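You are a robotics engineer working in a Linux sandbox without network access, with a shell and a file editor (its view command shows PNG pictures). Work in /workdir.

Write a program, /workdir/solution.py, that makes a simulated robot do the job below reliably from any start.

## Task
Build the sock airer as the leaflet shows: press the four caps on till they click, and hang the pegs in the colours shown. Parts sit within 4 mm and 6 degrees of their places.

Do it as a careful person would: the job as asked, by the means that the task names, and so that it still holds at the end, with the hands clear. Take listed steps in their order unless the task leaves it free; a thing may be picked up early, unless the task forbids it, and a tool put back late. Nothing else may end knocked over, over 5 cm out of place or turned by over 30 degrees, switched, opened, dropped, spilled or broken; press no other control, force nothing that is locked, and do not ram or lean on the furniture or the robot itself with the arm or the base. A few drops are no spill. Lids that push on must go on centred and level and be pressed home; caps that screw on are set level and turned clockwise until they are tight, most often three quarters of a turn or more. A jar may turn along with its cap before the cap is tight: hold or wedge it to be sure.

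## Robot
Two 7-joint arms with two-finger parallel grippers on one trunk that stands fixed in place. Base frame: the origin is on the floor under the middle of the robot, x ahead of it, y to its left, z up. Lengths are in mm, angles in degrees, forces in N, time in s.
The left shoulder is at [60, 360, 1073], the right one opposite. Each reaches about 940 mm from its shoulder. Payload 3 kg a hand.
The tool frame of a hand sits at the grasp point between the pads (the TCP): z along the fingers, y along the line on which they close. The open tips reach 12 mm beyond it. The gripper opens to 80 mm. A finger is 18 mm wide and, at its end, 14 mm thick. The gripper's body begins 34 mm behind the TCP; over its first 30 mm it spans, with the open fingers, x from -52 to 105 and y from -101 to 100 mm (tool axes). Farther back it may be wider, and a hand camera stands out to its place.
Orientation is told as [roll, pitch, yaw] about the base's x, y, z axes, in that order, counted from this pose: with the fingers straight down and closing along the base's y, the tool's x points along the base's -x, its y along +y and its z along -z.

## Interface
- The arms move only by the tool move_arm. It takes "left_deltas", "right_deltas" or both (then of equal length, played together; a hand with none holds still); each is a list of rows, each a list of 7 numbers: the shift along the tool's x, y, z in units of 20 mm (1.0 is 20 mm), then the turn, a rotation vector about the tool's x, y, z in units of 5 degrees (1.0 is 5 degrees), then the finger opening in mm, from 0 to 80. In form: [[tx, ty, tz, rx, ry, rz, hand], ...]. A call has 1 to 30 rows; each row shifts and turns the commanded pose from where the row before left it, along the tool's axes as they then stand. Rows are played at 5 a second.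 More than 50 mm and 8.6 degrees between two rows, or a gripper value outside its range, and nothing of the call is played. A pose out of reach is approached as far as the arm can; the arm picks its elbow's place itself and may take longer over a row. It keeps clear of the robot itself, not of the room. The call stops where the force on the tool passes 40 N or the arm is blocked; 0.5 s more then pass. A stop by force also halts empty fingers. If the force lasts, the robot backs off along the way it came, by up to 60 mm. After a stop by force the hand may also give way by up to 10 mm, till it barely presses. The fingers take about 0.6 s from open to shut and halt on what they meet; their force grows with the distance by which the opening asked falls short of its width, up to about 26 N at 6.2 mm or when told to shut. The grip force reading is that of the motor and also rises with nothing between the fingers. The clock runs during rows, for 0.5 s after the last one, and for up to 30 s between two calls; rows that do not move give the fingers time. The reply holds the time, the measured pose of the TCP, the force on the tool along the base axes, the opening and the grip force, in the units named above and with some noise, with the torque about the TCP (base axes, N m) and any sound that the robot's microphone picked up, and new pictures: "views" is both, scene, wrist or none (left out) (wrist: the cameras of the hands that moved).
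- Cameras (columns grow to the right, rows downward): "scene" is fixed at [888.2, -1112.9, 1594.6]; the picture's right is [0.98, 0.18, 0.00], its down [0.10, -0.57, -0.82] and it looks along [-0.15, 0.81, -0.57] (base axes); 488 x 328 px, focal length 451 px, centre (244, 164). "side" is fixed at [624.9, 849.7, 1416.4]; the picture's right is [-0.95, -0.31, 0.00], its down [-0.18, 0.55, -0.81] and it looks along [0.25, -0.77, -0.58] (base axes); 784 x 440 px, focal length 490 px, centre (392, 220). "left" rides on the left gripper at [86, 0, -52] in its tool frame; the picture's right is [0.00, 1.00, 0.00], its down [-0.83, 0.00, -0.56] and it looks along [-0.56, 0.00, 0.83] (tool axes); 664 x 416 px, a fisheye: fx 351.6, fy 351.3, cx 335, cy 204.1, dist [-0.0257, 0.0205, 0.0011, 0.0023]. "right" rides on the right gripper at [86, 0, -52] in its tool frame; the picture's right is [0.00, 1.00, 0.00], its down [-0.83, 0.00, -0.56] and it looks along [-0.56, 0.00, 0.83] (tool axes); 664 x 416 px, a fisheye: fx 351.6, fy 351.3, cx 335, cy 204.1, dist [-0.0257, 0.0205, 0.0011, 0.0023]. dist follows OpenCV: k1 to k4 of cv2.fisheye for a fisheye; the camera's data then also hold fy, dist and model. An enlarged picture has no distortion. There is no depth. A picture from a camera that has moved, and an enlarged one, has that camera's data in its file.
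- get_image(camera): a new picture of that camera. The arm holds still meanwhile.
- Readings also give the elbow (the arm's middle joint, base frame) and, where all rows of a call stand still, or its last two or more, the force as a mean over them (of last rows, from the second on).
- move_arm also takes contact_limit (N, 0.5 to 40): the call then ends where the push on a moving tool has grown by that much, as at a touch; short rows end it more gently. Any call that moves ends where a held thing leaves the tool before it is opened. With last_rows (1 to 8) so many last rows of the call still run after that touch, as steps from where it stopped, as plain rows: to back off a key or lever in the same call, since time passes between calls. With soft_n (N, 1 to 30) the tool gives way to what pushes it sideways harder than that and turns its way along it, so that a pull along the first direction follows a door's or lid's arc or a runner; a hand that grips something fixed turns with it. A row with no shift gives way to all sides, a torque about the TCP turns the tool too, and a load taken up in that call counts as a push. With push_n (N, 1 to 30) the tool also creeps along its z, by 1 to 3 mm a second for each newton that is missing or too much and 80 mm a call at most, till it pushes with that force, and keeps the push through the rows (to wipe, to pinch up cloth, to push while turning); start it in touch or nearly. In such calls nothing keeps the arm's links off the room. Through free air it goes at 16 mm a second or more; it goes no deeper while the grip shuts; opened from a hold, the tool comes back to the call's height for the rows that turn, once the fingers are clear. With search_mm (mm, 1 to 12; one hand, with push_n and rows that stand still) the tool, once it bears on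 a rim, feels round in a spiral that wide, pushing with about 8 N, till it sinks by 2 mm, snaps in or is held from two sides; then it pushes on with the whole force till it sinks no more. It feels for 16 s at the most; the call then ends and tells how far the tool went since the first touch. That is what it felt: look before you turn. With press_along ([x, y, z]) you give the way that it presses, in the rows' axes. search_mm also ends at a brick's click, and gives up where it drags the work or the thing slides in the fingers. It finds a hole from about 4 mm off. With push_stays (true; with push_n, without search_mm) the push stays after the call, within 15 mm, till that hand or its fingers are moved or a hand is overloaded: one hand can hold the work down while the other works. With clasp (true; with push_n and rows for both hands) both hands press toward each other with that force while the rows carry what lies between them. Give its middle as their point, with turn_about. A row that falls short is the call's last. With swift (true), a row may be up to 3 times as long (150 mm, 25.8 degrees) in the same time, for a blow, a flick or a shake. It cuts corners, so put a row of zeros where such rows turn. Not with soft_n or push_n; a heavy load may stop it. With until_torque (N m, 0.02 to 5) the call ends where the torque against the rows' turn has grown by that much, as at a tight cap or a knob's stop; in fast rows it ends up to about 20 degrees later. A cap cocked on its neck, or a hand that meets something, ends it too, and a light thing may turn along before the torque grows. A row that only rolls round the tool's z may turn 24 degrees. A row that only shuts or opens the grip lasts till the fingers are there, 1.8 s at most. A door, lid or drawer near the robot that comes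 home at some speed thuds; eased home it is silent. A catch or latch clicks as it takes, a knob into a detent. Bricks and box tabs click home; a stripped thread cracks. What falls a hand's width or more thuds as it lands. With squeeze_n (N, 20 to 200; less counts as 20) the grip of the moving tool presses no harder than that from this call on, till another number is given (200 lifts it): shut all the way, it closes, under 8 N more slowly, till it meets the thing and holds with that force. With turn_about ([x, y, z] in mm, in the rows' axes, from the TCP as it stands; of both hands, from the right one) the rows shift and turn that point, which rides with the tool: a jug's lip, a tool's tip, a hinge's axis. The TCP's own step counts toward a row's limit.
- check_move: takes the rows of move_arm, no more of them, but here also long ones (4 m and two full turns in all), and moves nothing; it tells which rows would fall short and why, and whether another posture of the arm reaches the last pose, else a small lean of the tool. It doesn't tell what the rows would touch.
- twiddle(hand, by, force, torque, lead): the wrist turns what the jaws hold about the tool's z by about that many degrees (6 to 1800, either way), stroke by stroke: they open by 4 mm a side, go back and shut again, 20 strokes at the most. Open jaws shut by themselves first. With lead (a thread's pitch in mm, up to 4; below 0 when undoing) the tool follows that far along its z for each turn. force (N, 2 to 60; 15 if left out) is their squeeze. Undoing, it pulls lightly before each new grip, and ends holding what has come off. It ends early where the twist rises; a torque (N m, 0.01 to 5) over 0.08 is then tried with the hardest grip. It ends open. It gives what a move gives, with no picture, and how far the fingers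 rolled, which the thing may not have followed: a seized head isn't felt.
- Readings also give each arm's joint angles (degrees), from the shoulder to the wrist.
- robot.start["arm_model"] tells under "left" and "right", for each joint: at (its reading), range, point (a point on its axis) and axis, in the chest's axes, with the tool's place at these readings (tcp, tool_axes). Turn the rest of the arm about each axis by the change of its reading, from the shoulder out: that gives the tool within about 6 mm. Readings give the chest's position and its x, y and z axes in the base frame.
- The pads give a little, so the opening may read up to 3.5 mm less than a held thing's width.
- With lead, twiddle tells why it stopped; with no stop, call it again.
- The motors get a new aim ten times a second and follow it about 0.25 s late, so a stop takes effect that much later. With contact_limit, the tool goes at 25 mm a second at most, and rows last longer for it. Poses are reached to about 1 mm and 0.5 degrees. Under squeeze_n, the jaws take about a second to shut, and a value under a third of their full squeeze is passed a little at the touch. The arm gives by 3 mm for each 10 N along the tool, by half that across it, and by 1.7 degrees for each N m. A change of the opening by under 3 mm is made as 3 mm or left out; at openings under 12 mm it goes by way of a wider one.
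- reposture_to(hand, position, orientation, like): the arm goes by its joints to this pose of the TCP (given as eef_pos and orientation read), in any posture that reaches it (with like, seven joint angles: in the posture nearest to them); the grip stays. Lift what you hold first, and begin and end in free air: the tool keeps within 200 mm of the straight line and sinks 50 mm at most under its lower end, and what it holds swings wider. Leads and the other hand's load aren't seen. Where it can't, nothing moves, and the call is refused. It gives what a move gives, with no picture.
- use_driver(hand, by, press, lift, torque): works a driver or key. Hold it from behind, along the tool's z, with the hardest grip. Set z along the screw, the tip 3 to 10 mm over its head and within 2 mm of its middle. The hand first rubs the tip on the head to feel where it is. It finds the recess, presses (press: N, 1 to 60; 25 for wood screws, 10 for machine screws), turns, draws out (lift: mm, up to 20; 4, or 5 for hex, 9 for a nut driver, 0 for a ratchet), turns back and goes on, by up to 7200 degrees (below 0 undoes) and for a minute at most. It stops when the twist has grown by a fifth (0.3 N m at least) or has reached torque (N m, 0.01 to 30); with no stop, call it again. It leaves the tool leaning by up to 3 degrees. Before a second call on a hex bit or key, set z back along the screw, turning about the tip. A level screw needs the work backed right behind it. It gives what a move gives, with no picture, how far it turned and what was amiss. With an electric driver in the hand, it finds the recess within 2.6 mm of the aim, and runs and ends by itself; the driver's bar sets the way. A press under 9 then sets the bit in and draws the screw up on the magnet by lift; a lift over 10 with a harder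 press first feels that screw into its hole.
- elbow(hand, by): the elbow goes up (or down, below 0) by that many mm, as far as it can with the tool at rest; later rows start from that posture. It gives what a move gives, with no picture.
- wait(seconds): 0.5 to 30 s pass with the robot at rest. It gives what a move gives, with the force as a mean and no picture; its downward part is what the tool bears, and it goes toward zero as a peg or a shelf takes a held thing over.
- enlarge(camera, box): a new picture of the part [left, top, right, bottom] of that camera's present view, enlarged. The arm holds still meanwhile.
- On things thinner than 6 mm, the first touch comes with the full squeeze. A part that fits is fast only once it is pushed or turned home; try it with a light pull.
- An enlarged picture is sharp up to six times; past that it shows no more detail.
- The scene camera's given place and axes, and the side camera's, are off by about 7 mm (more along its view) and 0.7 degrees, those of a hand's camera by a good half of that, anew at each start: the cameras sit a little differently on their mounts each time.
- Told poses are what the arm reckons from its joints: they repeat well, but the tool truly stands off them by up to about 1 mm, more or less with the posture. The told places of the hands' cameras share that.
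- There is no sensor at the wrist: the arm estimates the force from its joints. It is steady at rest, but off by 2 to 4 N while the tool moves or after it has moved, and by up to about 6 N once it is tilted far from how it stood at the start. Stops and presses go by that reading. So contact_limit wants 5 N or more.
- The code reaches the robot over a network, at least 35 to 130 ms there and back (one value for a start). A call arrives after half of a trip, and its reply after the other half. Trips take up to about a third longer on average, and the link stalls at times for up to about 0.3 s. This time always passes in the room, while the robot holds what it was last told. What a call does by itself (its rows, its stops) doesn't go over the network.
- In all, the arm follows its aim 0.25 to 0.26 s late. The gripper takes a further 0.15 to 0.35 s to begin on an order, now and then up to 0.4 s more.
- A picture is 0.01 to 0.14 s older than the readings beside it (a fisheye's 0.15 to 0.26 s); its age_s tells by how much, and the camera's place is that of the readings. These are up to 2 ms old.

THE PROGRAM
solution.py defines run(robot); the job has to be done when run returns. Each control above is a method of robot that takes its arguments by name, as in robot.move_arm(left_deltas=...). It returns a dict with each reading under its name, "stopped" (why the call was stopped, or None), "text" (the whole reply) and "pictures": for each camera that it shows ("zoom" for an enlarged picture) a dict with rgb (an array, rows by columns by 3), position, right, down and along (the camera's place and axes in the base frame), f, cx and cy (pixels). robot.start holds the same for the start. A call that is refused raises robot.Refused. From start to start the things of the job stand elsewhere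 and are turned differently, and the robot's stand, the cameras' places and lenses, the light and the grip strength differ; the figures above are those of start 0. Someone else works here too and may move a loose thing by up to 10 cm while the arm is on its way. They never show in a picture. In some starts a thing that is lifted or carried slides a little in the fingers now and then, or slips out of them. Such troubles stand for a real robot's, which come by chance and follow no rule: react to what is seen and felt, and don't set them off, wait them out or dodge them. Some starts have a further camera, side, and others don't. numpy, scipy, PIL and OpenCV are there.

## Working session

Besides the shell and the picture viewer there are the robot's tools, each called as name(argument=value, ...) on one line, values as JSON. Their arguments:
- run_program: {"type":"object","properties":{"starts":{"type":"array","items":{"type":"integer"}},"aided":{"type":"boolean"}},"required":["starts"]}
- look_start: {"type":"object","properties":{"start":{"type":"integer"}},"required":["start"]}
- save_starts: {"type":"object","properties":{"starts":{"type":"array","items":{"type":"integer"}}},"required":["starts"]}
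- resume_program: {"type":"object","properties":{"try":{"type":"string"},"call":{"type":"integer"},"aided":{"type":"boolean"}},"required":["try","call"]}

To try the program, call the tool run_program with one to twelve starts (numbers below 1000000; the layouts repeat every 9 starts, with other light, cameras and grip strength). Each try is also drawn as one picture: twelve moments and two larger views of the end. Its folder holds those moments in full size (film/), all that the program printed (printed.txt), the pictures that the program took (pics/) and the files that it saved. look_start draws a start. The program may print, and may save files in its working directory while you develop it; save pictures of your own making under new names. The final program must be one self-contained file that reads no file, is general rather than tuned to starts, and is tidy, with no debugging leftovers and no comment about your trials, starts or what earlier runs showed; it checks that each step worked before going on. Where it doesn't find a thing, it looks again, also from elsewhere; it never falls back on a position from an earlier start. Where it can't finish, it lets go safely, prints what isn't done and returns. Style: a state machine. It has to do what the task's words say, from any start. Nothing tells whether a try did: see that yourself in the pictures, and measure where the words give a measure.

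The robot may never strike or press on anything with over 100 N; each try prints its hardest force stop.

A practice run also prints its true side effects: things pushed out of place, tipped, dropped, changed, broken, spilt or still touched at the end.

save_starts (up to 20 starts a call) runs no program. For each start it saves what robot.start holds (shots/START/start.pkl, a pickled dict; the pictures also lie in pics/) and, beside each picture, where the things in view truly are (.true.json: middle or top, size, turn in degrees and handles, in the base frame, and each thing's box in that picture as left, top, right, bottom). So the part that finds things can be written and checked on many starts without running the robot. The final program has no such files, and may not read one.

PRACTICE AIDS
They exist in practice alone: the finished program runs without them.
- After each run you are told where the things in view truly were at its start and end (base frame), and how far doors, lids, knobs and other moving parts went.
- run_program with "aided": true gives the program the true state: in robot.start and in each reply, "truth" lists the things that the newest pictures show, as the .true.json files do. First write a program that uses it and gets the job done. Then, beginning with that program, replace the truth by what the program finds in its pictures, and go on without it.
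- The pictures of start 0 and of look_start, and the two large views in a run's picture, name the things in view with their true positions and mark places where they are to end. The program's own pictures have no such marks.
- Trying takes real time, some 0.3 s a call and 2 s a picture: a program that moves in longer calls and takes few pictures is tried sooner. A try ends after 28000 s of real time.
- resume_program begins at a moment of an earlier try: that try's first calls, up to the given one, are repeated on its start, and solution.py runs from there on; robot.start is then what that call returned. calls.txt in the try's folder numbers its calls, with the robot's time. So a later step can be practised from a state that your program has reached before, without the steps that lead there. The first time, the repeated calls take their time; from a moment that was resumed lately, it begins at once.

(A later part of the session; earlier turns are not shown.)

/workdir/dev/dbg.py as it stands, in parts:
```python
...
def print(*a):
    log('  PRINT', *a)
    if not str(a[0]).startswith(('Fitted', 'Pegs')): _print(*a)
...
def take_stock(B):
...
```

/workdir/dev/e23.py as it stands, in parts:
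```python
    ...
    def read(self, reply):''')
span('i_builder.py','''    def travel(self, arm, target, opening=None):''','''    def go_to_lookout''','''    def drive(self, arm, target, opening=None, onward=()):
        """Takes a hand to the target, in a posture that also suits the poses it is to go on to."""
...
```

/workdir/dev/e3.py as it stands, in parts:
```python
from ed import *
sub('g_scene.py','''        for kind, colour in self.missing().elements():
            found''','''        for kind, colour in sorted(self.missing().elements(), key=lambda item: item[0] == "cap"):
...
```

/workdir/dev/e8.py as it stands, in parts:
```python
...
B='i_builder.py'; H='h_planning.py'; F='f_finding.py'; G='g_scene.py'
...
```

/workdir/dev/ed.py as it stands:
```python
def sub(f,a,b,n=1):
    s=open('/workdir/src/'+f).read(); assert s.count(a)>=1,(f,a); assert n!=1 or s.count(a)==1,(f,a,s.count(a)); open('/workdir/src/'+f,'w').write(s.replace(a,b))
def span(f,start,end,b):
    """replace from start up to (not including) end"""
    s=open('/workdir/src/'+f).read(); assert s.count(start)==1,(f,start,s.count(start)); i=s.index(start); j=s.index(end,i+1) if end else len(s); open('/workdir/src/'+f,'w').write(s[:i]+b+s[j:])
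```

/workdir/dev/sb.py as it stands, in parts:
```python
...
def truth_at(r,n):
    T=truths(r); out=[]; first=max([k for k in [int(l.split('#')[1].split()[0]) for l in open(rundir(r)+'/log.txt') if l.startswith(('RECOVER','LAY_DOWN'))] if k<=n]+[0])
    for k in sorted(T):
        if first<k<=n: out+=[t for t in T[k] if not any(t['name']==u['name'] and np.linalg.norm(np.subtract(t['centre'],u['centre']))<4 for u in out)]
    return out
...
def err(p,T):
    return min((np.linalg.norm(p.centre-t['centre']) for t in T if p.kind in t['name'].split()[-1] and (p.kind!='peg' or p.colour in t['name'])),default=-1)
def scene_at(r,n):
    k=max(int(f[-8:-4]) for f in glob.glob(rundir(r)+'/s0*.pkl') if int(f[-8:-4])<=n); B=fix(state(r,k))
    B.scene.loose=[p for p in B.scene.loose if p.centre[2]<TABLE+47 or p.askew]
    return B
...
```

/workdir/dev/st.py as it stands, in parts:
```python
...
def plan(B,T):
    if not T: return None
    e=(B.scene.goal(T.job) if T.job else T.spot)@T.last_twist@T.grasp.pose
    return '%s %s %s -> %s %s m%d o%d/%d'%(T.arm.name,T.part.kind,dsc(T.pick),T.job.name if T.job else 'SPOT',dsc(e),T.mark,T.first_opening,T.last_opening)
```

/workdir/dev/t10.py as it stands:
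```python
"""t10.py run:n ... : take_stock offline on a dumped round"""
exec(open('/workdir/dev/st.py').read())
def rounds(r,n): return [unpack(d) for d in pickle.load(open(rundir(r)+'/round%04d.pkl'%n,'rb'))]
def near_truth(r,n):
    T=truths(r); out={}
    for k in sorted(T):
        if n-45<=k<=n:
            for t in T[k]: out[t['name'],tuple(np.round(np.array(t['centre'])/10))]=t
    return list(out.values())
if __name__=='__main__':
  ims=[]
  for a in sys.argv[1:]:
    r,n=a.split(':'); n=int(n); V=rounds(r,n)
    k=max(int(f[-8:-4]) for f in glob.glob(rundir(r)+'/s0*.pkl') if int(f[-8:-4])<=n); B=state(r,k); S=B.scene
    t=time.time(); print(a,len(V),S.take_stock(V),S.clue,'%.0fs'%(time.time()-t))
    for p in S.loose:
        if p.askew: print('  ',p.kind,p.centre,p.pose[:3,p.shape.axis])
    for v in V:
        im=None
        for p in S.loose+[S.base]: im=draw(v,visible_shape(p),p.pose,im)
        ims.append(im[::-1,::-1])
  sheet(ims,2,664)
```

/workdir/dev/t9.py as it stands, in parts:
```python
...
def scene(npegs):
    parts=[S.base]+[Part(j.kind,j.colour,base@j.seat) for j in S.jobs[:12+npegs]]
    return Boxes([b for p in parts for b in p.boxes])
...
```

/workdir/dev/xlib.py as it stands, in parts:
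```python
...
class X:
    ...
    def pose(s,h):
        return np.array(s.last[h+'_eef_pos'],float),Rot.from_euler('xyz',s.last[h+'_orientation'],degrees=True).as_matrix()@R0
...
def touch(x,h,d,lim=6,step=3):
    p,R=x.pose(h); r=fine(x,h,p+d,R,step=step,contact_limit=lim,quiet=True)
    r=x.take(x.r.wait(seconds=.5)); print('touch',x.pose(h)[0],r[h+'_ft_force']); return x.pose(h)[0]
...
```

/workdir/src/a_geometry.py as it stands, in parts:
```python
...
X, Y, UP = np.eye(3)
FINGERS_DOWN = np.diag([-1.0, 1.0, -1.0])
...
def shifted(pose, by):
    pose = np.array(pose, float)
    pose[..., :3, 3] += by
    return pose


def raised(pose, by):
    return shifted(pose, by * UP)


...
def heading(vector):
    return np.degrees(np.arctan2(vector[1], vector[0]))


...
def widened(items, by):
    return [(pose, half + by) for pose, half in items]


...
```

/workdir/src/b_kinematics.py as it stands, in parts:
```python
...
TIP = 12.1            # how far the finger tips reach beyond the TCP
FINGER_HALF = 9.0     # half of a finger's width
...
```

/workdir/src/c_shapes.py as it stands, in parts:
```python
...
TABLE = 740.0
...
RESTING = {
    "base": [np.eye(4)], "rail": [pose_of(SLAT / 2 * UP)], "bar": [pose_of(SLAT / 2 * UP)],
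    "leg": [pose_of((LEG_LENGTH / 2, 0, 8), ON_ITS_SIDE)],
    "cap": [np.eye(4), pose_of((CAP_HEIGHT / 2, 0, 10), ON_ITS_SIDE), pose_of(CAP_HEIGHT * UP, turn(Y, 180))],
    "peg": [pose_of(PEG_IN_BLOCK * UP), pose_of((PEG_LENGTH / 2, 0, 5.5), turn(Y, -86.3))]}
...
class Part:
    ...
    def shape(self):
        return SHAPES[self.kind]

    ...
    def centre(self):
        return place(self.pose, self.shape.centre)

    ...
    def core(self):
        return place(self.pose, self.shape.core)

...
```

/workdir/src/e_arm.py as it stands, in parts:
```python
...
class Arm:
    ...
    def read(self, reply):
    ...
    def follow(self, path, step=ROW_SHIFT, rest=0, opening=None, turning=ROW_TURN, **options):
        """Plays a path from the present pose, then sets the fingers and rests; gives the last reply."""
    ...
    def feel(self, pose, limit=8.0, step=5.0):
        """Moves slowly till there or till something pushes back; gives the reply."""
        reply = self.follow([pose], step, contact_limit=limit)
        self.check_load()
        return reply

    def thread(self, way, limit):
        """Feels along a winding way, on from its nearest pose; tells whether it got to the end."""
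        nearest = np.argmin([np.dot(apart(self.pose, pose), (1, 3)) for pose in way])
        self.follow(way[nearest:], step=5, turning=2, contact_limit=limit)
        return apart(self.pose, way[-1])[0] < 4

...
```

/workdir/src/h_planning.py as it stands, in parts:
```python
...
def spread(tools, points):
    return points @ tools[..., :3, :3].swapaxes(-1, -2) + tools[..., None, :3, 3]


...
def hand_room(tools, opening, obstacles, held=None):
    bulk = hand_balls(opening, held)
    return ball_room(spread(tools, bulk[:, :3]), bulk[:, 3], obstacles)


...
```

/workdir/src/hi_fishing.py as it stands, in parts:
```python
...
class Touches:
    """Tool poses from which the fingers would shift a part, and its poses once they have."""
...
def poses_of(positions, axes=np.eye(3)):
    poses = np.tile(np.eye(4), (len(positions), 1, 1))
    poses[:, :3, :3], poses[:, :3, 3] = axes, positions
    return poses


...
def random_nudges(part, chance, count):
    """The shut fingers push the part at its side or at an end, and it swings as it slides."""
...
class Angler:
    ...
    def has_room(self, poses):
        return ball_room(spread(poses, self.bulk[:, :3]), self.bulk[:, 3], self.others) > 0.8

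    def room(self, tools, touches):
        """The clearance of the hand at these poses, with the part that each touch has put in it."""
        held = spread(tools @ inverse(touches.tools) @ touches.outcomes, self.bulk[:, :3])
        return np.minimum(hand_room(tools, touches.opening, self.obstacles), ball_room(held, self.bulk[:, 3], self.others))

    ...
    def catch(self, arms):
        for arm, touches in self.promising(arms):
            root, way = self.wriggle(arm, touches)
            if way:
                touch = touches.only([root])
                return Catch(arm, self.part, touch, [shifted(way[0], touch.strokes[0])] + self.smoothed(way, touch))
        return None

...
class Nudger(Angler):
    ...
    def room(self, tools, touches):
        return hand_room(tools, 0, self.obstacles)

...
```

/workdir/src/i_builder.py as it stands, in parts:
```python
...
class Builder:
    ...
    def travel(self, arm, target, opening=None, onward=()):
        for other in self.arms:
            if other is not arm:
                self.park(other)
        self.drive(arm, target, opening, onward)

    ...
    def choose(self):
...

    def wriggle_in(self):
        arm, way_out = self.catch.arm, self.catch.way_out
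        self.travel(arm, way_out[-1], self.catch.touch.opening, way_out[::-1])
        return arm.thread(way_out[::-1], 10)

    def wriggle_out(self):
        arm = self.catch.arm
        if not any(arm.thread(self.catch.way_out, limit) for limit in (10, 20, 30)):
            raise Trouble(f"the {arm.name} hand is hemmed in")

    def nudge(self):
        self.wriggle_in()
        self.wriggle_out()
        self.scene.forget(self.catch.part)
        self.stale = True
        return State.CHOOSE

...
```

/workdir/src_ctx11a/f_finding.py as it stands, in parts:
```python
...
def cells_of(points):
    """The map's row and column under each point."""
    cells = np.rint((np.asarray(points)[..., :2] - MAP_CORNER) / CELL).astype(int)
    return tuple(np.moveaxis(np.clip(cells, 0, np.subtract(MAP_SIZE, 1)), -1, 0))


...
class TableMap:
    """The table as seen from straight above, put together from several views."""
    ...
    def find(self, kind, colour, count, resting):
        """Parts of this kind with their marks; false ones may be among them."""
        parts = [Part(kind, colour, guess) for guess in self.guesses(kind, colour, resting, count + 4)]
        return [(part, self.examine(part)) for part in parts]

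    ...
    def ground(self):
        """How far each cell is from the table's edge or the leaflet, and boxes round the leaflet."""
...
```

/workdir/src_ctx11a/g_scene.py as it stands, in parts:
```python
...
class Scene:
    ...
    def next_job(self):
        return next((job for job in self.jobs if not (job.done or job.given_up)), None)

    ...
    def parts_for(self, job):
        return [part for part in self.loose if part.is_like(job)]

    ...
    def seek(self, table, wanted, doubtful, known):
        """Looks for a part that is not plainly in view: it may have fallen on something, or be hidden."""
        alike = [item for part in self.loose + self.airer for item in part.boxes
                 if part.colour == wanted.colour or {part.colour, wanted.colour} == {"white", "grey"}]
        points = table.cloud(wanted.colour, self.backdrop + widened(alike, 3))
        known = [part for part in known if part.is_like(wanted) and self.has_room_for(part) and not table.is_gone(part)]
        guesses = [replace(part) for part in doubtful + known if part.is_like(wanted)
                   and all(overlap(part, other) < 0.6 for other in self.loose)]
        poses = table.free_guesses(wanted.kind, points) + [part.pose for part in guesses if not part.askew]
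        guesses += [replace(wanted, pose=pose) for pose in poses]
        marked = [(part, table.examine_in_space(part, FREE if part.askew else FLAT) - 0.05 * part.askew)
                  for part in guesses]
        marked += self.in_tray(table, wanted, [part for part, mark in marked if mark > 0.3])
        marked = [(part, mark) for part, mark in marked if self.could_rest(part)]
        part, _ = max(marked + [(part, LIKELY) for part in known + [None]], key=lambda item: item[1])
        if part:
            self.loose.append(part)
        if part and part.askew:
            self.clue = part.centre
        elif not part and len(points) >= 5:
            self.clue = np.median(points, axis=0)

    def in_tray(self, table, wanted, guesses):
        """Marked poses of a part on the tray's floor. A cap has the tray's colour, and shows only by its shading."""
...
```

View /workdir/view/a.png

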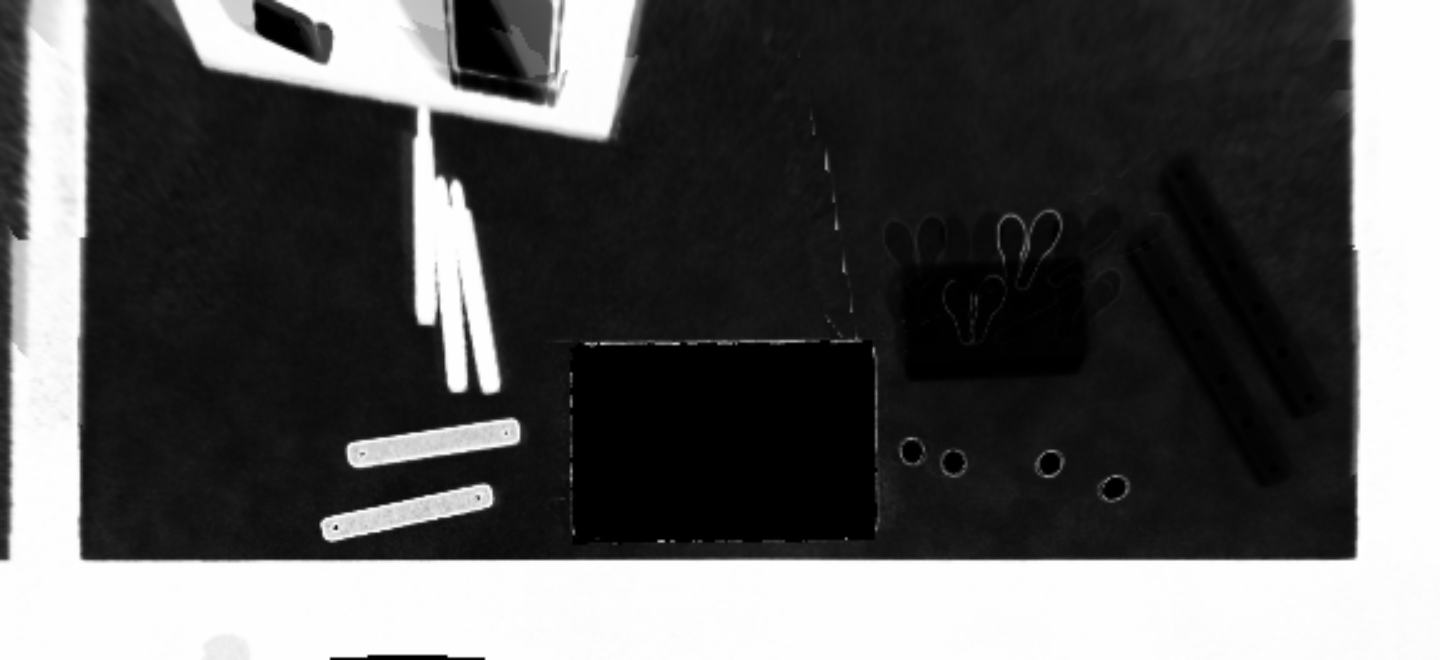

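```bash
cd /workdir; cp -r src src_ctx12a; cd dev; export OMP_NUM_THREADS=1; cat ed.py; grep -n "def widened" -A6 ../src/*.py; python3 - <<'E'
exec(open('ed.py').read())
sub('g_scene.py','''        marked += self.in_tray(table, wanted, [part for part, mark in marked if mark > 0.3])
''','''        marked += self.in_tray(table, wanted, [part for part, mark in marked if mark > 0.3])
        if self.parts_for(wanted) and wanted.kind in ("leg", "rail", "bar"):     # it may lie close against its like
            rest = TableMap(table.views, table.blockers + widened(alike, 3))
            marked += [(part, mark - 0.1) for part, mark in rest.find(wanted.kind, wanted.colour, 0, np.array(RESTING[wanted.kind][0]))]
''')
E
python3 ld.py; python3 sb.py 033_409:106,112,128,152,158,168,197
```

```text
def sub(f,a,b,n=1):
    s=open('/workdir/src/'+f).read(); assert s.count(a)>=1,(f,a); assert n!=1 or s.count(a)==1,(f,a,s.count(a)); open('/workdir/src/'+f,'w').write(s.replace(a,b))
def span(f,start,end,b):
    """replace from start up to (not including) end"""
    s=open('/workdir/src/'+f).read(); assert s.count(start)==1,(f,start,s.count(start)); i=s.index(start); j=s.index(end,i+1) if end else len(s); open('/workdir/src/'+f,'w').write(s[:i]+b+s[j:])
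../src/a_geometry.py:147:def widened(items, by):
../src/a_geometry.py-148-    return [(pose, half + by) for pose, half in items]
../src/a_geometry.py-149-
../src/a_geometry.py-150-
../src/a_geometry.py-151-def placed_boxes(pose, items):
../src/a_geometry.py-152-    return [(pose @ local, half) for local, half in items]
../src/a_geometry.py-153-
033_409 106 v4 13s b0.72 c0.80 l0.65 p0.81 r0.91  
033_409 112 v7 12s b0.72 c0.80 l0.74 p0.81 r0.85  
033_409 128 v14 18s b0.75 c0.76 l0.71 p0.73 r0.85  
033_409 152 v4 23s b0.70 c0.82 l0.64 p0.82 r0.91  
033_409 158 v7 20s b0.70 c0.82 l0.72 p0.82 r0.85  
033_409 168 v11 17s b0.75 c0.79 l0.72 p0.72 r0.85  
033_409 197 v4 20s b0.69 c0.81 l0.68 p0.82 r0.90  
```

```bash
cd /workdir/dev; export OMP_NUM_THREADS=1; python3 - <<'E'
exec(open('ed.py').read())
sub('g_scene.py','''        if self.parts_for(wanted) and wanted.kind in ("leg", "rail", "bar"):     # it may lie close against its like
            rest = TableMap(table.views, table.blockers + widened(alike, 3))
            marked += [(part, mark - 0.1) for part, mark in rest.find(wanted.kind, wanted.colour, 0, np.array(RESTING[wanted.kind][0]))]
''','''        if wanted.kind in ("leg", "rail", "bar"):       # it may lie close against others of its colour
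            rest = TableMap(table.views, table.blockers + widened(alike, 3))
            found = rest.find(wanted.kind, wanted.colour, 0, RESTING[wanted.kind][0])
            marked += [(part, mark - 0.1) for part, mark in found]
''')
E
python3 ld.py; cat > t46.py <<'E'
exec(open('/workdir/dev/sb.py').read().rsplit('if __name__',1)[0])
r,n=sys.argv[1].split(':'); n=int(n)
V=rounds(r,n); B=scene_at(r,n); S=B.scene; T=truth_at(r,n)
print(S.take_stock(V))
for p in S.loose:
    if p.kind==S.next_job.kind: print(p.kind,np.round(p.centre),round(heading(p.pose[:3,p.shape.axis])),p.askew,round(err(p,T),1))
B.stale=False
t=time.time(); st=B.choose(); print(st,plan(B,B.transfer),time.time()-t)
E
python3 t46.py 033_409:112; sed -n '/def FIXUP/,/def run/p' dbg.py
```

```text
[]
leg [845. 245. 748.] 10 False 0.5
leg [917. 295. 748.] 1 False 1.3
leg [848. 269. 748.] 5 False 0.6
State.RETRIEVE None 0.8946130275726318
def FIXUP(B):
    B.scene.__dict__.setdefault("clue", None); B.transfer = None; B.detours = 0
    for a in B.arms: a.__dict__.setdefault('span', 0); a.__dict__.setdefault('popped', False)
    B.hauler = Hauler(B.scene, B.arms); B.__dict__.setdefault('stray', None); B.catch = None
    for j in B.scene.jobs: j.__dict__.setdefault('clicked', j.done)
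    B.scene.block = [(p, h - (7, 7, 0) if h[:2].min() > 50 else h) for p, h in B.scene.block]

def run(robot):
```

```bash
cd /workdir/dev; export OMP_NUM_THREADS=1; cat ../src/hi_fishing.py; cat >> t46.py <<'E'
for k in range(4):
    t=time.time()
    if st.name not in ('RETRIEVE','MAKE_ROOM'): break
    try: st=getattr(B,st.name.lower())()
    except Trouble as e: print(e); break
    print(st,plan(B,B.transfer),B.catch and dsc(B.catch.way_out[0]),np.round(B.stray.centre),time.time()-t)
E
python3 t46.py 033_409:112
```

```text
# --------------------------------------------------------------------------
# Fishing a part out of a tight place
# --------------------------------------------------------------------------

PALM = pose_of(-70 * UP)
JAW_OPENINGS = (44, 80)


@dataclass
class Touches:
    """Tool poses from which the fingers would shift a part, and its poses once they have."""
    opening: float
    tools: np.ndarray
    strokes: np.ndarray      # how the hand moves meanwhile
    outcomes: np.ndarray
    costs: np.ndarray

    def only(self, which):
        return Touches(self.opening, self.tools[which], self.strokes[which], self.outcomes[which], self.costs[which])

    @property
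    def worth(self):
        return np.exp(-self.costs).sum()


@dataclass
class Catch:
    """An arm, one touch on a part, and the way from it out to free air."""
    arm: Arm
    part: Part
    touch: Touches
    way_out: list

    def room_from(self, other):
        return hand_room(np.array(self.way_out), self.touch.opening, Boxes(other.boxes)).min()


def poses_of(positions, axes=np.eye(3)):
    poses = np.tile(np.eye(4), (len(positions), 1, 1))
    poses[:, :3, :3], poses[:, :3, 3] = axes, positions
    return poses


def swivels(points, angles, shifts):
    """The motions that turn things about these points, and then shift them."""
    turns = Rotation.from_rotvec(np.outer(angles, UP), degrees=True).as_matrix()
    return poses_of(points + shifts, turns) @ poses_of(-points)


def fingers_at(part, pose, spots, yaws, chance):
    """Tool poses at spots on a part's axis, at any lean, with the tips below the axis; the lower, the surer."""
    deepest = place(LAID_DOWN[part.kind][0], spots)[:, 2] + 1
    leans, sinks = chance.uniform(-28, 58, len(spots)), chance.uniform(TIP_GAP + 2, deepest)
    axes = Rotation.from_euler("ZY", np.c_[yaws, leans], degrees=True).as_matrix() @ FINGERS_DOWN
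    offsets = np.outer(tip_reach(leans) - sinks, UP) - axes[:, :, 2] * (6, 6, 0)
    return poses_of(place(pose, spots) + offsets, axes), 0.3 * np.clip(7 - sinks, 0, None)


def random_pinches(part, opening, chance, count):
    """The jaws may shut askew and off centre: they gather the part up as they shut."""
    skews, asides = chance.uniform(-1, 1, (2, count)) * [[55], [opening / 2 - 12]]
    if part.kind == "cap":
        pose, spots = pose_of(part.centre - CAP_HEIGHT / 2 * UP), np.tile(part.shape.centre, (count, 1))
        in_line, skews = chance.uniform(0, 360, count), 0 * skews
    else:
        pose, spots = part.pose @ twists(part.kind, part.pose)[0], chance.choice(part.shape.core[2:-1], count)
        in_line = heading(pose[:3, part.shape.axis]) + chance.choice((0, 180), count)
    tools, costs = fingers_at(part, pose, spots, in_line, chance)
    jaws = swivels(tools[:, :3, 3], skews, 0)[:, :3, :3] @ tools[:, :3, 1:2]
    motions = swivels(place(pose, spots), skews, asides[:, None] * jaws[..., 0])
    costs += np.abs(skews) / 25 + np.abs(asides) / 12
    return Touches(opening, motions @ tools, np.zeros((count, 3)), motions @ pose, costs)


def random_nudges(part, chance, count):
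    """The shut fingers push the part at its side or at an end, and it swings as it slides."""
    shape, is_cap = part.shape, part.kind == "cap"
    at_end, from_last = chance.random((2, count)) < [[0.3 * (not is_cap)], [0.5]]
    slants = chance.uniform(-1, 1, count) * np.where(at_end, 8, 90 if is_cap else 45)
    headings = heading(part.pose[:3, shape.axis]) + 180 * from_last + 90 * ~at_end + slants
    ways = np.c_[np.cos(np.radians(headings)), np.sin(np.radians(headings)), np.zeros(count)]
    spots = shape.core[np.where(at_end, -1 * from_last, chance.integers(0, len(shape.core), count))]
    spots = np.tile(shape.centre, (count, 1)) if is_cap else spots
    yaws = headings + 90 * chance.integers(0, 4, count) + chance.uniform(-1, 1, count) * np.where(at_end, 12, 45)
    tools, costs = fingers_at(part, part.pose, spots, yaws, chance)
    lengths, run_ups, asides = chance.uniform((15, 0, -10), (70, 14, 10), (count, 3)).T
    lengths *= 1 + at_end
    tools = shifted(tools, (asides * at_end)[:, None] * np.cross(ways, UP) - (18 + run_ups[:, None]) * ways)
    points, outcomes = place(part.pose, spots), np.tile(part.pose, (count, 1, 1))
    for step in [lengths[:, None] * ways / 6] * 6:
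        levers = points - spread(outcomes, shape.centre[None])[:, 0]
        swings = np.cross(levers, step)[:, 2] / (np.sum(levers ** 2, axis=1) + (0.4 * shape.length) ** 2)
        points, outcomes = points + step, swivels(points, np.degrees(swings) * ~at_end, step) @ outcomes
    return Touches(0, tools, (lengths + run_ups)[:, None] * ways, outcomes, costs + lengths / 100)


class Angler:
    """Finds pinches on a part, and ways to them, among all that stands there but the ignored parts."""

    def __init__(self, scene, part, ignored=()):
        self.scene, self.part, self.ignored = scene, part, ignored
        others = scene.boxes(part, *ignored)
        self.others, self.obstacles = Boxes(others), Boxes(others + part.boxes)
        # The part touches what it lies on, so its bulk is taken a little less than it is.
        self.bulk = np.vstack([balls(points, min(ball_room(place(part.pose, points), 0, self.others), radius) - 2)
                               for points, radius in ((part.shape.skin, 0), (part.shape.core, 5.5))])
        self.chance = np.random.default_rng()

    def touches(self, count):
        """The sets of touches for which there is room."""
        for opening in JAW_OPENINGS:
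            pinches = random_pinches(self.part, opening, self.chance, count)
            pinches = pinches.only(self.has_room(pinches.outcomes))
            for jaws in map(finger_balls, np.linspace(opening, 10, 4)):
                pinches = pinches.only(ball_room(spread(pinches.tools, jaws[:, :3]), jaws[:, 3], self.others) > 0.5)
            yield pinches.only(hand_room(pinches.tools, opening, self.obstacles) > 0.8)

    def has_room(self, poses):
        return ball_room(spread(poses, self.bulk[:, :3]), self.bulk[:, 3], self.others) > 0.8

    def room(self, tools, touches):
        """The clearance of the hand at these poses, with the part that each touch has put in it."""
        held = spread(tools @ inverse(touches.tools) @ touches.outcomes, self.bulk[:, :3])
        return np.minimum(hand_room(tools, touches.opening, self.obstacles), ball_room(held, self.bulk[:, 3], self.others))

    def reaches(self, arm, tools, guess=None):
        """Which of these poses the arm can take, and its postures there."""
        if not len(tools):
            return np.zeros(0, bool), np.zeros((0, 7))
        postures, margins = arm.kinematics.solve(tools, guess, 16 if guess is None else 4)
        return (margins > 0) & (arm_room(arm, postures, self.obstacles) > 0), postures

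    def prospects(self, arms, count=4000):
        """Each arm with the touches that it can reach; the best first."""
        found = []
        for touches in self.touches(count):
            touches = touches.only(slice(count // 12))
            for arm in arms:
                reached, postures = self.reaches(arm, touches.tools)
                if touches.strokes.any():
                    reached &= self.reaches(arm, shifted(touches.tools, touches.strokes), postures)[0]
                if reached.any():
                    found.append((arm, touches.only(reached)))
        return sorted(found, key=lambda item: -item[1].worth)

    def promising(self, arms):
        return self.prospects(arms)

    def catch(self, arms):
        for arm, touches in self.promising(arms):
            root, way = self.wriggle(arm, touches)
            if way:
                touch = touches.only([root])
                return Catch(arm, self.part, touch, [shifted(way[0], touch.strokes[0])] + self.smoothed(way, touch))
        return None

    def wriggle(self, arm, touches, rounds=90, brood=300):
        """Grows a tree of small steps from the touches till one gets to where the hand can rise freely."""
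        chance, poses = self.chance, touches.tools
        roots, parents = np.arange(len(poses)), np.full(len(poses), -1)
        rooms, postures = self.room(poses, touches), self.reaches(arm, poses)[1]
        for _ in range(rounds):
            palms = (poses @ PALM)[:, :3, 3]
            _, cells, crowds = np.unique(np.c_[palms // 15, poses[:, :2, 1] // 0.12], axis=0,
                                         return_inverse=True, return_counts=True)
            outward = np.linalg.norm((palms - self.scene.base.centre)[:, :2], axis=1)
            odds = np.exp(outward / 25 + np.minimum(rooms, 8) / 4 - touches.costs[roots]) / crowds[cells.ravel()] ** 2
            picked = chance.choice(len(poses), brood, p=odds / odds.sum())
            turns = Rotation.from_rotvec(chance.uniform(-2.5, 2.5, (brood, 3)), degrees=True).as_matrix()
            steps = poses_of(chance.uniform(-8, 8, (brood, 3)) * chance.choice((0.4, 1), (brood, 1)), turns)
            new = poses[picked] @ PALM @ steps @ inverse(PALM)
            new_rooms = self.room(new, touches.only(roots[picked]))
            keep = np.flatnonzero(new_rooms > np.minimum(rooms[picked], 3))
            reached, new_postures = self.reaches(arm, new[keep], postures[picked[keep]])
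            keep = keep[reached]
            free = len(poses) + np.flatnonzero(new_rooms[keep] > 15)
            poses, postures = np.vstack([poses, new[keep]]), np.vstack([postures, new_postures[reached]])
            rooms = np.r_[rooms, new_rooms[keep]]
            roots, parents = np.r_[roots, roots[picked[keep]]], np.r_[parents, picked[keep]]
            for rise in range(20, 260, 20):
                free = free[self.room(raised(poses[free], rise), touches.only(roots[free])) > 15]
            if len(free):
                chain = [min(free, key=lambda k: touches.costs[roots[k]])]
                while parents[chain[0]] >= 0:
                    chain.insert(0, parents[chain[0]])
                return chain[0], list(poses[chain])
        return None, None

    def smoothed(self, way, touch):
        for _, k in itertools.product(range(8), range(1, len(way) - 1)):
            middle = between(way[k - 1], way[k + 1], 0.5)
            before, after = self.room(np.array([way[k], middle]), touch)
            way[k] = middle if after >= min(before, 6) else way[k]
        return way


class Nudger(Angler):
    """Finds nudges that bring a part to where it can be pinched."""

    def touches(self, count):
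        nudges = random_nudges(self.part, self.chance, 3 * count)
        nudges = nudges.only(self.has_room(nudges.outcomes))
        nudges = nudges.only(self.scene.ground[cells_of(spread(nudges.outcomes, self.part.shape.core))].min(1) > 5)
        nudges = nudges.only(self.room(nudges.tools, nudges) > 1.5)
        for share in np.linspace(1, 0, 10, endpoint=False):
            nudges = nudges.only(hand_room(shifted(nudges.tools, share * nudges.strokes), 0, self.others) > 1)
        yield nudges

    def room(self, tools, touches):
        return hand_room(tools, 0, self.obstacles)

    def promising(self, arms):
        """Of each arm's best nudges, those after which a hand can reach a pinch."""
        found = []
        for arm, nudges in self.prospects(arms):
            nudges = nudges.only(np.argsort(nudges.costs - np.linalg.norm(nudges.strokes, axis=1) / 50)[:30])
            anglers = (Angler(self.scene, replace(self.part, pose=pose), [self.part, *self.ignored])
                       for pose in nudges.outcomes)
            worths = np.array([sum(touches.worth for _, touches in angler.prospects(arms, 800)) for angler in anglers])
            if worths.any():
                costs = nudges.costs - np.log(np.clip(worths, 1e-3, 4))
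                found.append((arm, replace(nudges, costs=costs).only((worths > 0) & (costs < costs.min() + 1.5))))
        return sorted(found, key=lambda item: item[1].costs.min())


def way_to_free(part, hauler, tactic):
    """The airer's way to the place where this tactic works best on the part, or None."""
    scene, arms, choices = hauler.scene, hauler.arms, []
    ignored = scene.pegs_round(part)
    for cost, way in hauler.ways_aside():
        with scene.airer_at(way[-1]):
            prospects = tactic(scene, part, ignored).prospects(arms, 2000)
        if prospects:
            choices.append((cost - min(np.log(prospects[0][1].worth), 3), way))
    ways = (way for _, way in sorted(choices, key=lambda choice: choice[0]) if hauler.can_go_and_return(way))
    for way in itertools.islice(ways, 5):
        with scene.airer_at(way[-1]):
            if tactic(scene, part, ignored).catch(arms):
                return way
    return None
[]
leg [845. 245. 748.] 10 False 0.5
leg [917. 295. 748.] 1 False 1.3
leg [848. 269. 748.] 5 False 0.6
State.RETRIEVE None 1.3243815898895264
State.MAKE_ROOM None None [917. 295. 748.] 1.0620129108428955
no hand can fetch the white leg
```

```bash
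cd /workdir/dev; export OMP_NUM_THREADS=1; cat > t46.py <<'E'
exec(open('/workdir/dev/sb.py').read().rsplit('if __name__',1)[0])
r,n=sys.argv[1].split(':'); n=int(n)
V=rounds(r,n); B=scene_at(r,n); S=B.scene; T=truth_at(r,n)
print(S.take_stock(V))
for p in S.loose:
    if p.kind==S.next_job.kind: print(p.kind,np.round(p.centre),round(heading(p.pose[:3,p.shape.axis])),p.askew,round(err(p,T),1))
for sb in map(int,sys.argv[2:]):
  B.stale=False; B.setbacks=sb; B.catch=None
  t=time.time(); st=B.choose(); print(st,plan(B,B.transfer),time.time()-t)
  for k in range(4):
    t=time.time()
    if st.name not in ('RETRIEVE','MAKE_ROOM'): break
    try: st=getattr(B,st.name.lower())()
    except Trouble as e: print(e); break
    print('  ',st,plan(B,B.transfer),B.catch and (dsc(B.catch.way_out[0]),B.catch.touch.strokes,B.catch.touch.opening),np.round(B.stray.centre),time.time()-t)
E
python3 t46.py 033_409:112 0 2
```

```text
[]
leg [845. 245. 748.] 10 False 0.5
leg [917. 295. 748.] 1 False 1.3
leg [848. 269. 748.] 5 False 0.6
State.RETRIEVE None 1.1801214218139648
   State.MAKE_ROOM None None [845. 245. 748.] 0.8493876457214355
no hand can fetch the white leg
State.RETRIEVE None 1.1762137413024902
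   State.MAKE_ROOM None None [848. 269. 748.] 0.8866174221038818
no hand can fetch the white leg
```

```bash
cd /workdir/dev; cat ../src/c_shapes.py | sed -n 1,231p; cat mk.py
```

```text
# --------------------------------------------------------------------------
# The parts of the kit
# --------------------------------------------------------------------------

TABLE = 740.0
TRAY_HALF = np.array([95.8, 151.0])
TRAY_FLOOR, TRAY_RIM, SOCKET_TOP = 6.0, 16.6, 35.8
SOCKET_X, SOCKET_Y, SOCKET_HALF, MOUTH_HALF = 73.0, 128.0, 11.4, 8.3
LEG_SHOULDER, LEG_LENGTH = 174.0, 212.0
SLAT = 12.0           # thickness of rails and bars
PEG_HOLES = (75.0, 25.0, -25.0, -75.0)
PEG_NECK, PEG_LENGTH, PEG_IN_BLOCK = 68.0, 84.0, 4.0
CAP_HEIGHT = 19.5
BLOCK_HEIGHT, BLOCK_MARGIN = 32.0, 21.0
LEAFLET_HEIGHT = 270.0
ROWS = {"far": SOCKET_X, "near": -SOCKET_X}
SIDES = {"right": -SOCKET_Y, "left": SOCKET_Y}

# Colours as log(R/G) and log(B/G) less those of the table, and how far they may stray.
COLOURS = {
    "table": (0.0, 0.0, 0.10), "teal": (-1.05, 0.21, 0.62), "white": (-0.20, 0.20, 0.15),
    "grey": (-0.27, 0.28, 0.17), "wood": (0.03, -0.15, 0.11), "red": (0.90, 0.10, 0.42),
    "yellow": (0.03, -1.05, 0.55), "purple": (0.17, 0.85, 0.36), "blue": (-0.58, 0.73, 0.36)}
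PEG_COLOURS = ("red", "yellow", "purple", "blue")
PEG_FADE = {"red": 0.2, "yellow": 0.55, "purple": 0.25, "blue": 0.4}      # the likeness that is left on a peg's outline


def ring(radius, z, centre=(0, 0), count=32):
    angles = np.linspace(0, 2 * np.pi, count, endpoint=False)
    return np.c_[centre[0] + radius * np.cos(angles), centre[1] + radius * np.sin(angles), np.full(count, z)]


def lathe(*profile):
    return np.vstack([ring(radius, z) for radius, z in profile])


def rounded(half_x, half_y, radius, z):
    """The corners of a rectangle with rounded corners, counter-clockwise."""
    arcs = []
    for quarter, (sx, sy) in enumerate(((1, 1), (-1, 1), (-1, -1), (1, -1))):
        angles = np.radians(90 * quarter + np.linspace(0, 90, 5))
        arcs.append(np.c_[sx * (half_x - radius) + radius * np.cos(angles),
                          sy * (half_y - radius) + radius * np.sin(angles), np.full(5, z)])
    return np.vstack(arcs)


def along_loop(corners, spacing):
    """Evenly spaced points on a closed line, and its tangents there."""
    loop = np.vstack([corners, corners[:1]])
    steps = np.diff(loop, axis=0)
    run = np.r_[0, np.cumsum(np.linalg.norm(steps, axis=1))]
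    at = np.arange(spacing / 2, run[-1], spacing)
    index = np.searchsorted(run, at) - 1
    return loop[index] + unit(steps[index]) * (at - run[index])[:, None], unit(steps[index])


def face_edges(loops):
    """Edge points of a flat face, as rows of point, way out of the face, and face normal."""
    rows = []
    for corners, spacing, is_hole, normal in loops:
        points, tangents = along_loop(corners, spacing)
        out = np.cross(tangents, UP) * (-1 if is_hole else 1)
        rows.append(np.c_[points, out, np.tile(normal, (len(points), 1))])
    return np.vstack(rows)


@dataclass
class Shape:
    """What a part looks like and how much room it takes, in its own frame."""
    solids: list                 # convex pieces, for the outline
    boxes: list                  # for clearances and lines of sight
    creases: np.ndarray = field(default_factory=lambda: np.zeros((0, 9)))
    axis: int = 2                # the long axis, or the axis of a round part
    width: float = 0.0           # across the fingers

    def __post_init__(self):
        self.corners = np.vstack(self.solids or [self.creases[:, :3]])
        self.centre = (self.corners.min(0) + self.corners.max(0)) / 2
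        skins = [place(pose, grid(*[np.linspace(-h, h, max(2, int(h / 7) + 1)) for h in half]))
                 for pose, half in self.boxes]
        self.skin = np.vstack(skins or [self.corners])
        self.length = np.ptp(self.corners[:, self.axis])
        self.core = self.centre + np.outer(np.linspace(-0.45, 0.45, 19), self.length * np.eye(3)[self.axis])


def tiles(corners, along_x, along_y):
    """Cuts a slab into pieces, which stay convex in a fisheye's picture."""
    xs, ys = (np.linspace(corners[:, k].min(), corners[:, k].max(), n + 1) for k, n in enumerate((along_x, along_y)))
    return [np.unique(np.clip(corners, (xs[i], ys[j], -1e3), (xs[i + 1], ys[j + 1], 1e3)), axis=0)
            for i in range(along_x) for j in range(along_y)]


def slat_shape(half_length, half_width, holes):
    loops = []
    for side in (1, -1):
        z = side * SLAT / 2
        loops.append((rounded(half_length, half_width, 6, z), 4.0, False, side * UP))
        loops += [(ring(radius, z, (x, 0)), 1.3, True, side * UP) for x, radius in holes]
    body = np.vstack([rounded(half_length, half_width, 6, z) for z in (-SLAT / 2, SLAT / 2)])
    bulk = box((-half_length, half_length), (-half_width, half_width), (-SLAT / 2, SLAT / 2))
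    return Shape(tiles(body, 5, 1), [bulk], face_edges(loops), axis=0, width=2 * half_width)


def socket_edges():
    """The edges round a socket's top, and those at the foot of the chamfer in its mouth."""
    rows = []
    for out in map(direction, (0, 90, 180, 270)):
        across = np.linspace(-0.9, 0.9, 14)[:, None] * np.cross(UP, out)
        rows.append(np.c_[SOCKET_HALF * (out + across) + SOCKET_TOP * UP, np.tile((*-UP, *out), (14, 1))])
        rows.append(np.c_[MOUTH_HALF * (out + across) + (SOCKET_TOP - 1.7) * UP,
                          np.tile((*-out, *unit(UP - out)), (14, 1))])
    return np.vstack(rows)


def base_shape():
    hx, hy = TRAY_HALF
    levels = ((3.5, 0.0), (2.6, 2.0), (0.0, TRAY_RIM - 1.2), (1.0, TRAY_RIM))
    tray = np.vstack([rounded(hx - inset, hy - inset, 11 - inset, z) for inset, z in levels])
    solids, creases = tiles(tray, 3, 5), []
    boxes = [box((-hx, hx), (-hy, hy), (0, TRAY_FLOOR))]
    for side in (1, -1):
        boxes.append(box((side * (hx - 3), side * hx), (-hy, hy), (0, TRAY_RIM)))
        boxes.append(box((-hx, hx), (side * (hy - 3), side * hy), (0, TRAY_RIM)))
    for x, y in grid((SOCKET_X, -SOCKET_X), (SOCKET_Y, -SOCKET_Y)):
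        xs, ys = (x - SOCKET_HALF, x + SOCKET_HALF), (y - SOCKET_HALF, y + SOCKET_HALF)
        solids.append(grid(xs, ys, (TRAY_FLOOR, SOCKET_TOP)))
        boxes.append(box(xs, ys, (0, SOCKET_TOP)))
        creases.append(socket_edges() + np.r_[x, y, np.zeros(7)])
    return Shape(solids, boxes, np.vstack(creases), axis=1)


def leg_shape():
    def square(half, *heights):
        return grid((-half, half), (-half, half), heights)
    solids = [np.vstack([square(6, 0), square(8, 3, 60)]), square(8, 60, 120), square(8, 120, LEG_SHOULDER),
              lathe((5, LEG_SHOULDER), (5, LEG_LENGTH - 6), (1.9, LEG_LENGTH))]
    boxes = [box((-8, 8), (-8, 8), (0, LEG_SHOULDER)), box((-5, 5), (-5, 5), (LEG_SHOULDER, LEG_LENGTH))]
    return Shape(solids, boxes, width=16.0)


def peg_shape(sunk=0.0):
    tip = ((5.9, sunk),) if sunk else ((3.2, 0), (5, 4), (5.9, 9))
    solids = [lathe(*tip, (5.9, PEG_NECK)),
              lathe((8.8, PEG_NECK), (10, PEG_NECK + 2), (10, PEG_LENGTH - 4.6), (7, PEG_LENGTH))]
    boxes = [box((-5.5, 5.5), (-5.5, 5.5), (0, PEG_NECK)), box((-9.5, 9.5), (-9.5, 9.5), (PEG_NECK, PEG_LENGTH))]
    return Shape(solids, boxes, width=20.0)


def cap_shape():
    solid = lathe((9.9, 0), (9.9, CAP_HEIGHT - 4.2), (8.6, CAP_HEIGHT - 1.7), (6.7, CAP_HEIGHT))
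    bore = face_edges([(ring(6, 0), 1.3, True, -UP)])
    return Shape([solid], [box((-9.5, 9.5), (-9.5, 9.5), (0, CAP_HEIGHT))], bore, width=20.0)


def finger_shape(opening):
    """The edges of the black pads and grey fingers; the way out leads to the darker side."""
    edges = (((9, 9.45, -4.7), (9, 9.45, 8.3), -Y), ((9, 14.25, -4.7), (9, 14.25, 8.3), Y),
             ((9, 2.5, 9.3), (9, 8.4, 9.3), -UP), ((9, 10.4, 9.3), (9, 13.2, 9.3), UP),
             ((-9, 3, -5.6), (-9, 7.5, -5.6), UP), ((9, 16.7, -7.55), (9, 24.7, -20.05), (0, 0.84, 0.54)))
    rows = []
    for start, end, out in edges:
        points = np.linspace(start, end, int(np.linalg.norm(np.subtract(end, start)) / 0.7))
        rows.append(np.c_[points + opening / 2 * Y, np.tile((*out, *X), (len(points), 1))])
    rows = np.vstack(rows)
    return Shape([], [], np.vstack([rows, rows * np.tile((1, -1, 1), 3)]))


SHAPES = {
    "base": base_shape(), "leg": leg_shape(), "peg": peg_shape(), "cap": cap_shape(),
    "rail": slat_shape(86, 11, [(SOCKET_X, 5.7), (-SOCKET_X, 5.7)]),
    "bar": slat_shape(141, 13, [(SOCKET_Y, 5.5), (-SOCKET_Y, 5.5)] + [(x, 6.4) for x in PEG_HOLES])}
PEG_ABOVE_BLOCK = peg_shape(BLOCK_HEIGHT - PEG_IN_BLOCK)
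KIT_COLOURS = {"base": "teal", "leg": "white", "rail": "grey", "bar": "wood", "cap": "teal"}


# How a part can rest on a level surface: its pose above that surface.
ON_ITS_SIDE = turn(Y, -90)
RESTING = {
    "base": [np.eye(4)], "rail": [pose_of(SLAT / 2 * UP)], "bar": [pose_of(SLAT / 2 * UP)],
    "leg": [pose_of((LEG_LENGTH / 2, 0, 8), ON_ITS_SIDE)],
    "cap": [np.eye(4), pose_of((CAP_HEIGHT / 2, 0, 10), ON_ITS_SIDE), pose_of(CAP_HEIGHT * UP, turn(Y, 180))],
    "peg": [pose_of(PEG_IN_BLOCK * UP), pose_of((PEG_LENGTH / 2, 0, 5.5), turn(Y, -86.3))]}
# What the hand cannot turn right onto its side is let go at a tilt, and tips over.
TIPPING_CAP = pose_of((8, 0, 16.5), turn(Y, -120))
TIPPING_PEG = pose_of((24, 0, 2), turn(Y, -35))
LAID_DOWN = {**RESTING, "cap": RESTING["cap"][:2] + [TIPPING_CAP], "peg": RESTING["peg"][1:] + [TIPPING_PEG]}


@dataclass(eq=False)
class Part:
    kind: str
    colour: str
    pose: np.ndarray
    askew: bool = False      # it has fallen on something, and is not level on the table

    @property
    def shape(self):
        return SHAPES[self.kind]

    @property
    def centre(self):
        return place(self.pose, self.shape.centre)

    @property
    def boxes(self):
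        return placed_boxes(self.pose, self.shape.boxes)

    @property
    def skin(self):
        return place(self.pose, self.shape.skin)

    @property
    def core(self):
        return place(self.pose, self.shape.core)

    @property
    def upright(self):
        return self.pose[2, 2] > 0.9

    @property
    def in_block(self):
        return self.kind == "peg" and self.upright and not self.askew

    @property
    def off_level(self):
        """How far the part is from resting on the table."""
        return min(np.abs(self.core - place(resting, self.shape.core) - TABLE)[:, 2].max() for resting in RESTING[self.kind])

    def is_like(self, other):
        return (self.kind, self.colour) == (other.kind, other.colour)
"""mk.py STOP_AFTER STOP_SETBACKS [run call STATE]"""
import sys,ld,base64,glob
s=ld.source()+'\n\n'+open('/workdir/dev/dbg.py').read()
s+='\nSTOP_AFTER, STOP_SETBACKS = %s, %s\n'%tuple(sys.argv[1:3])
if len(sys.argv)>3:
    f=glob.glob('/workdir/runs/%s/s%04d.pkl'%(sys.argv[3].replace('_','_start'),int(sys.argv[4])))[0]
    s+='RESUME = (%s, %r, %r)\n'%(sys.argv[4],base64.b64encode(open(f,'rb').read()),sys.argv[5])
import os
s+=os.environ.get('X','')+'\n'
open('/workdir/solution.py','w').write(s)
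```

```bash
cd /workdir/dev; export OMP_NUM_THREADS=1; python3 - <<'E'
exec(open('ed.py').read())
sub('hi_fishing.py','''    costs: np.ndarray

    def only(self, which):
        return Touches(self.opening, self.tools[which], self.strokes[which], self.outcomes[which], self.costs[which])
''','''    costs: np.ndarray
    presses: bool = False    # the finger tips come down on the part before the stroke

    def only(self, which):
        return replace(self, tools=self.tools[which], strokes=self.strokes[which], outcomes=self.outcomes[which],
                       costs=self.costs[which])
''')
sub('hi_fishing.py','''class Angler:
''','''def random_drags(part, chance, count):
    """The shut fingers press on a flat part and draw it lengthwise, which needs no room beside it."""
    lengthwise = part.pose[:3, part.shape.axis]
    tops = chance.choice(part.core[1:15], count) + (part.centre[2] - TABLE + DRAG_GAP) * UP
    yaws, leans, asides, lengths = chance.uniform((0, -28, -9, -140), (360, 58, 9, 140), (count, 4)).T
    axes = Rotation.from_euler("ZY", np.c_[yaws, leans], degrees=True).as_matrix() @ FINGERS_DOWN
    edges = TIP * axes[:, :, 2] - FINGER_HALF * axes[:, :, 0] * np.sign(axes[:, 2:, 0])
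    tools = poses_of(tops - edges + np.outer(asides, np.cross(lengthwise, UP)), axes)
    strokes = np.outer(lengths, lengthwise)
    costs = 1.5 + np.abs(asides) / 6 + np.abs(lengths) / 200
    return Touches(0, tools, strokes, poses_of(strokes) @ part.pose, costs, presses=True)


class Angler:
''')
sub('hi_fishing.py','''JAW_OPENINGS = (44, 80)
''','''JAW_OPENINGS = (44, 80)
DRAG_GAP = 3.0       # between the finger tips and a part that they are about to press on
''')
span('hi_fishing.py','''        nudges = random_nudges(self.part, self.chance, 3 * count)''','''    def room(self, tools, touches):
        return hand_room(tools, 0''','''        is_flat = self.part.kind in ("leg", "rail", "bar") and not self.part.askew
        for sample in (random_nudges, random_drags)[:1 + is_flat]:
            nudges = sample(self.part, self.chance, 3 * count)
            nudges = nudges.only(self.has_room(nudges.outcomes))
            nudges = nudges.only(self.scene.ground[cells_of(spread(nudges.outcomes, self.part.shape.core))].min(1) > 5)
            nudges = nudges.only(self.room(nudges.tools, nudges) > 1.5)
            for share in np.linspace(1, 0, 10, endpoint=False):
                tools = raised(shifted(nudges.tools, share * nudges.strokes), -(DRAG_GAP + 1) * nudges.presses)
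                nudges = nudges.only(hand_room(tools, 0, self.others) > 1)
            yield nudges

''')
span('i_builder.py','''    def wriggle_in(self):''','''    def wriggle_out''','''    def wriggle_in(self):
        arm, way_in = self.catch.arm, self.catch.way_out[:0:-1]
        self.travel(arm, way_in[0], self.catch.touch.opening, self.catch.way_out[::-1])
        return arm.thread(way_in, 10)

''')
sub('i_builder.py','''        self.wriggle_in()
        self.wriggle_out()
''','''        arm, touch = self.catch.arm, self.catch.touch
        if self.wriggle_in():
            if touch.presses:
                arm.feel(raised(arm.pose, -3 * DRAG_GAP), 5, step=2)
            start = raised(arm.pose, -1.5 * touch.presses)
            arm.follow([start, shifted(start, touch.strokes[0])], step=5, contact_limit=20 if touch.presses else 10)
        self.wriggle_out()
''')
E
python3 ld.py; python3 t46.py 033_409:112 0 1 2
```

```text
[]
leg [845. 245. 748.] 10 False 0.5
leg [917. 295. 748.] 1 False 1.3
leg [848. 269. 748.] 5 False 0.6
State.RETRIEVE None 1.141986608505249
   State.MAKE_ROOM None None [845. 245. 748.] 0.874309778213501
   State.NUDGE None ('(813,237,773) y173 l20', array([[-36.46,  -6.3 ,   0.  ]]), 0) [845. 245. 748.] 9.522134065628052
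State.RETRIEVE None 1.1673130989074707
   State.MAKE_ROOM None None [917. 295. 748.] 0.9878129959106445
   State.NUDGE None ('(720,298,771) y21 l-3', array([[-119.5 ,   -1.59,    0.  ]]), 0) [917. 295. 748.] 6.7372145652771
State.RETRIEVE None 0.7651872634887695
   State.MAKE_ROOM None None [848. 269. 748.] 0.6280157566070557
   State.NUDGE None ('(760,263,774) y-103 l32', array([[-45.34,  -3.86,   0.  ]]), 0) [848. 269. 748.] 6.508434534072876
```

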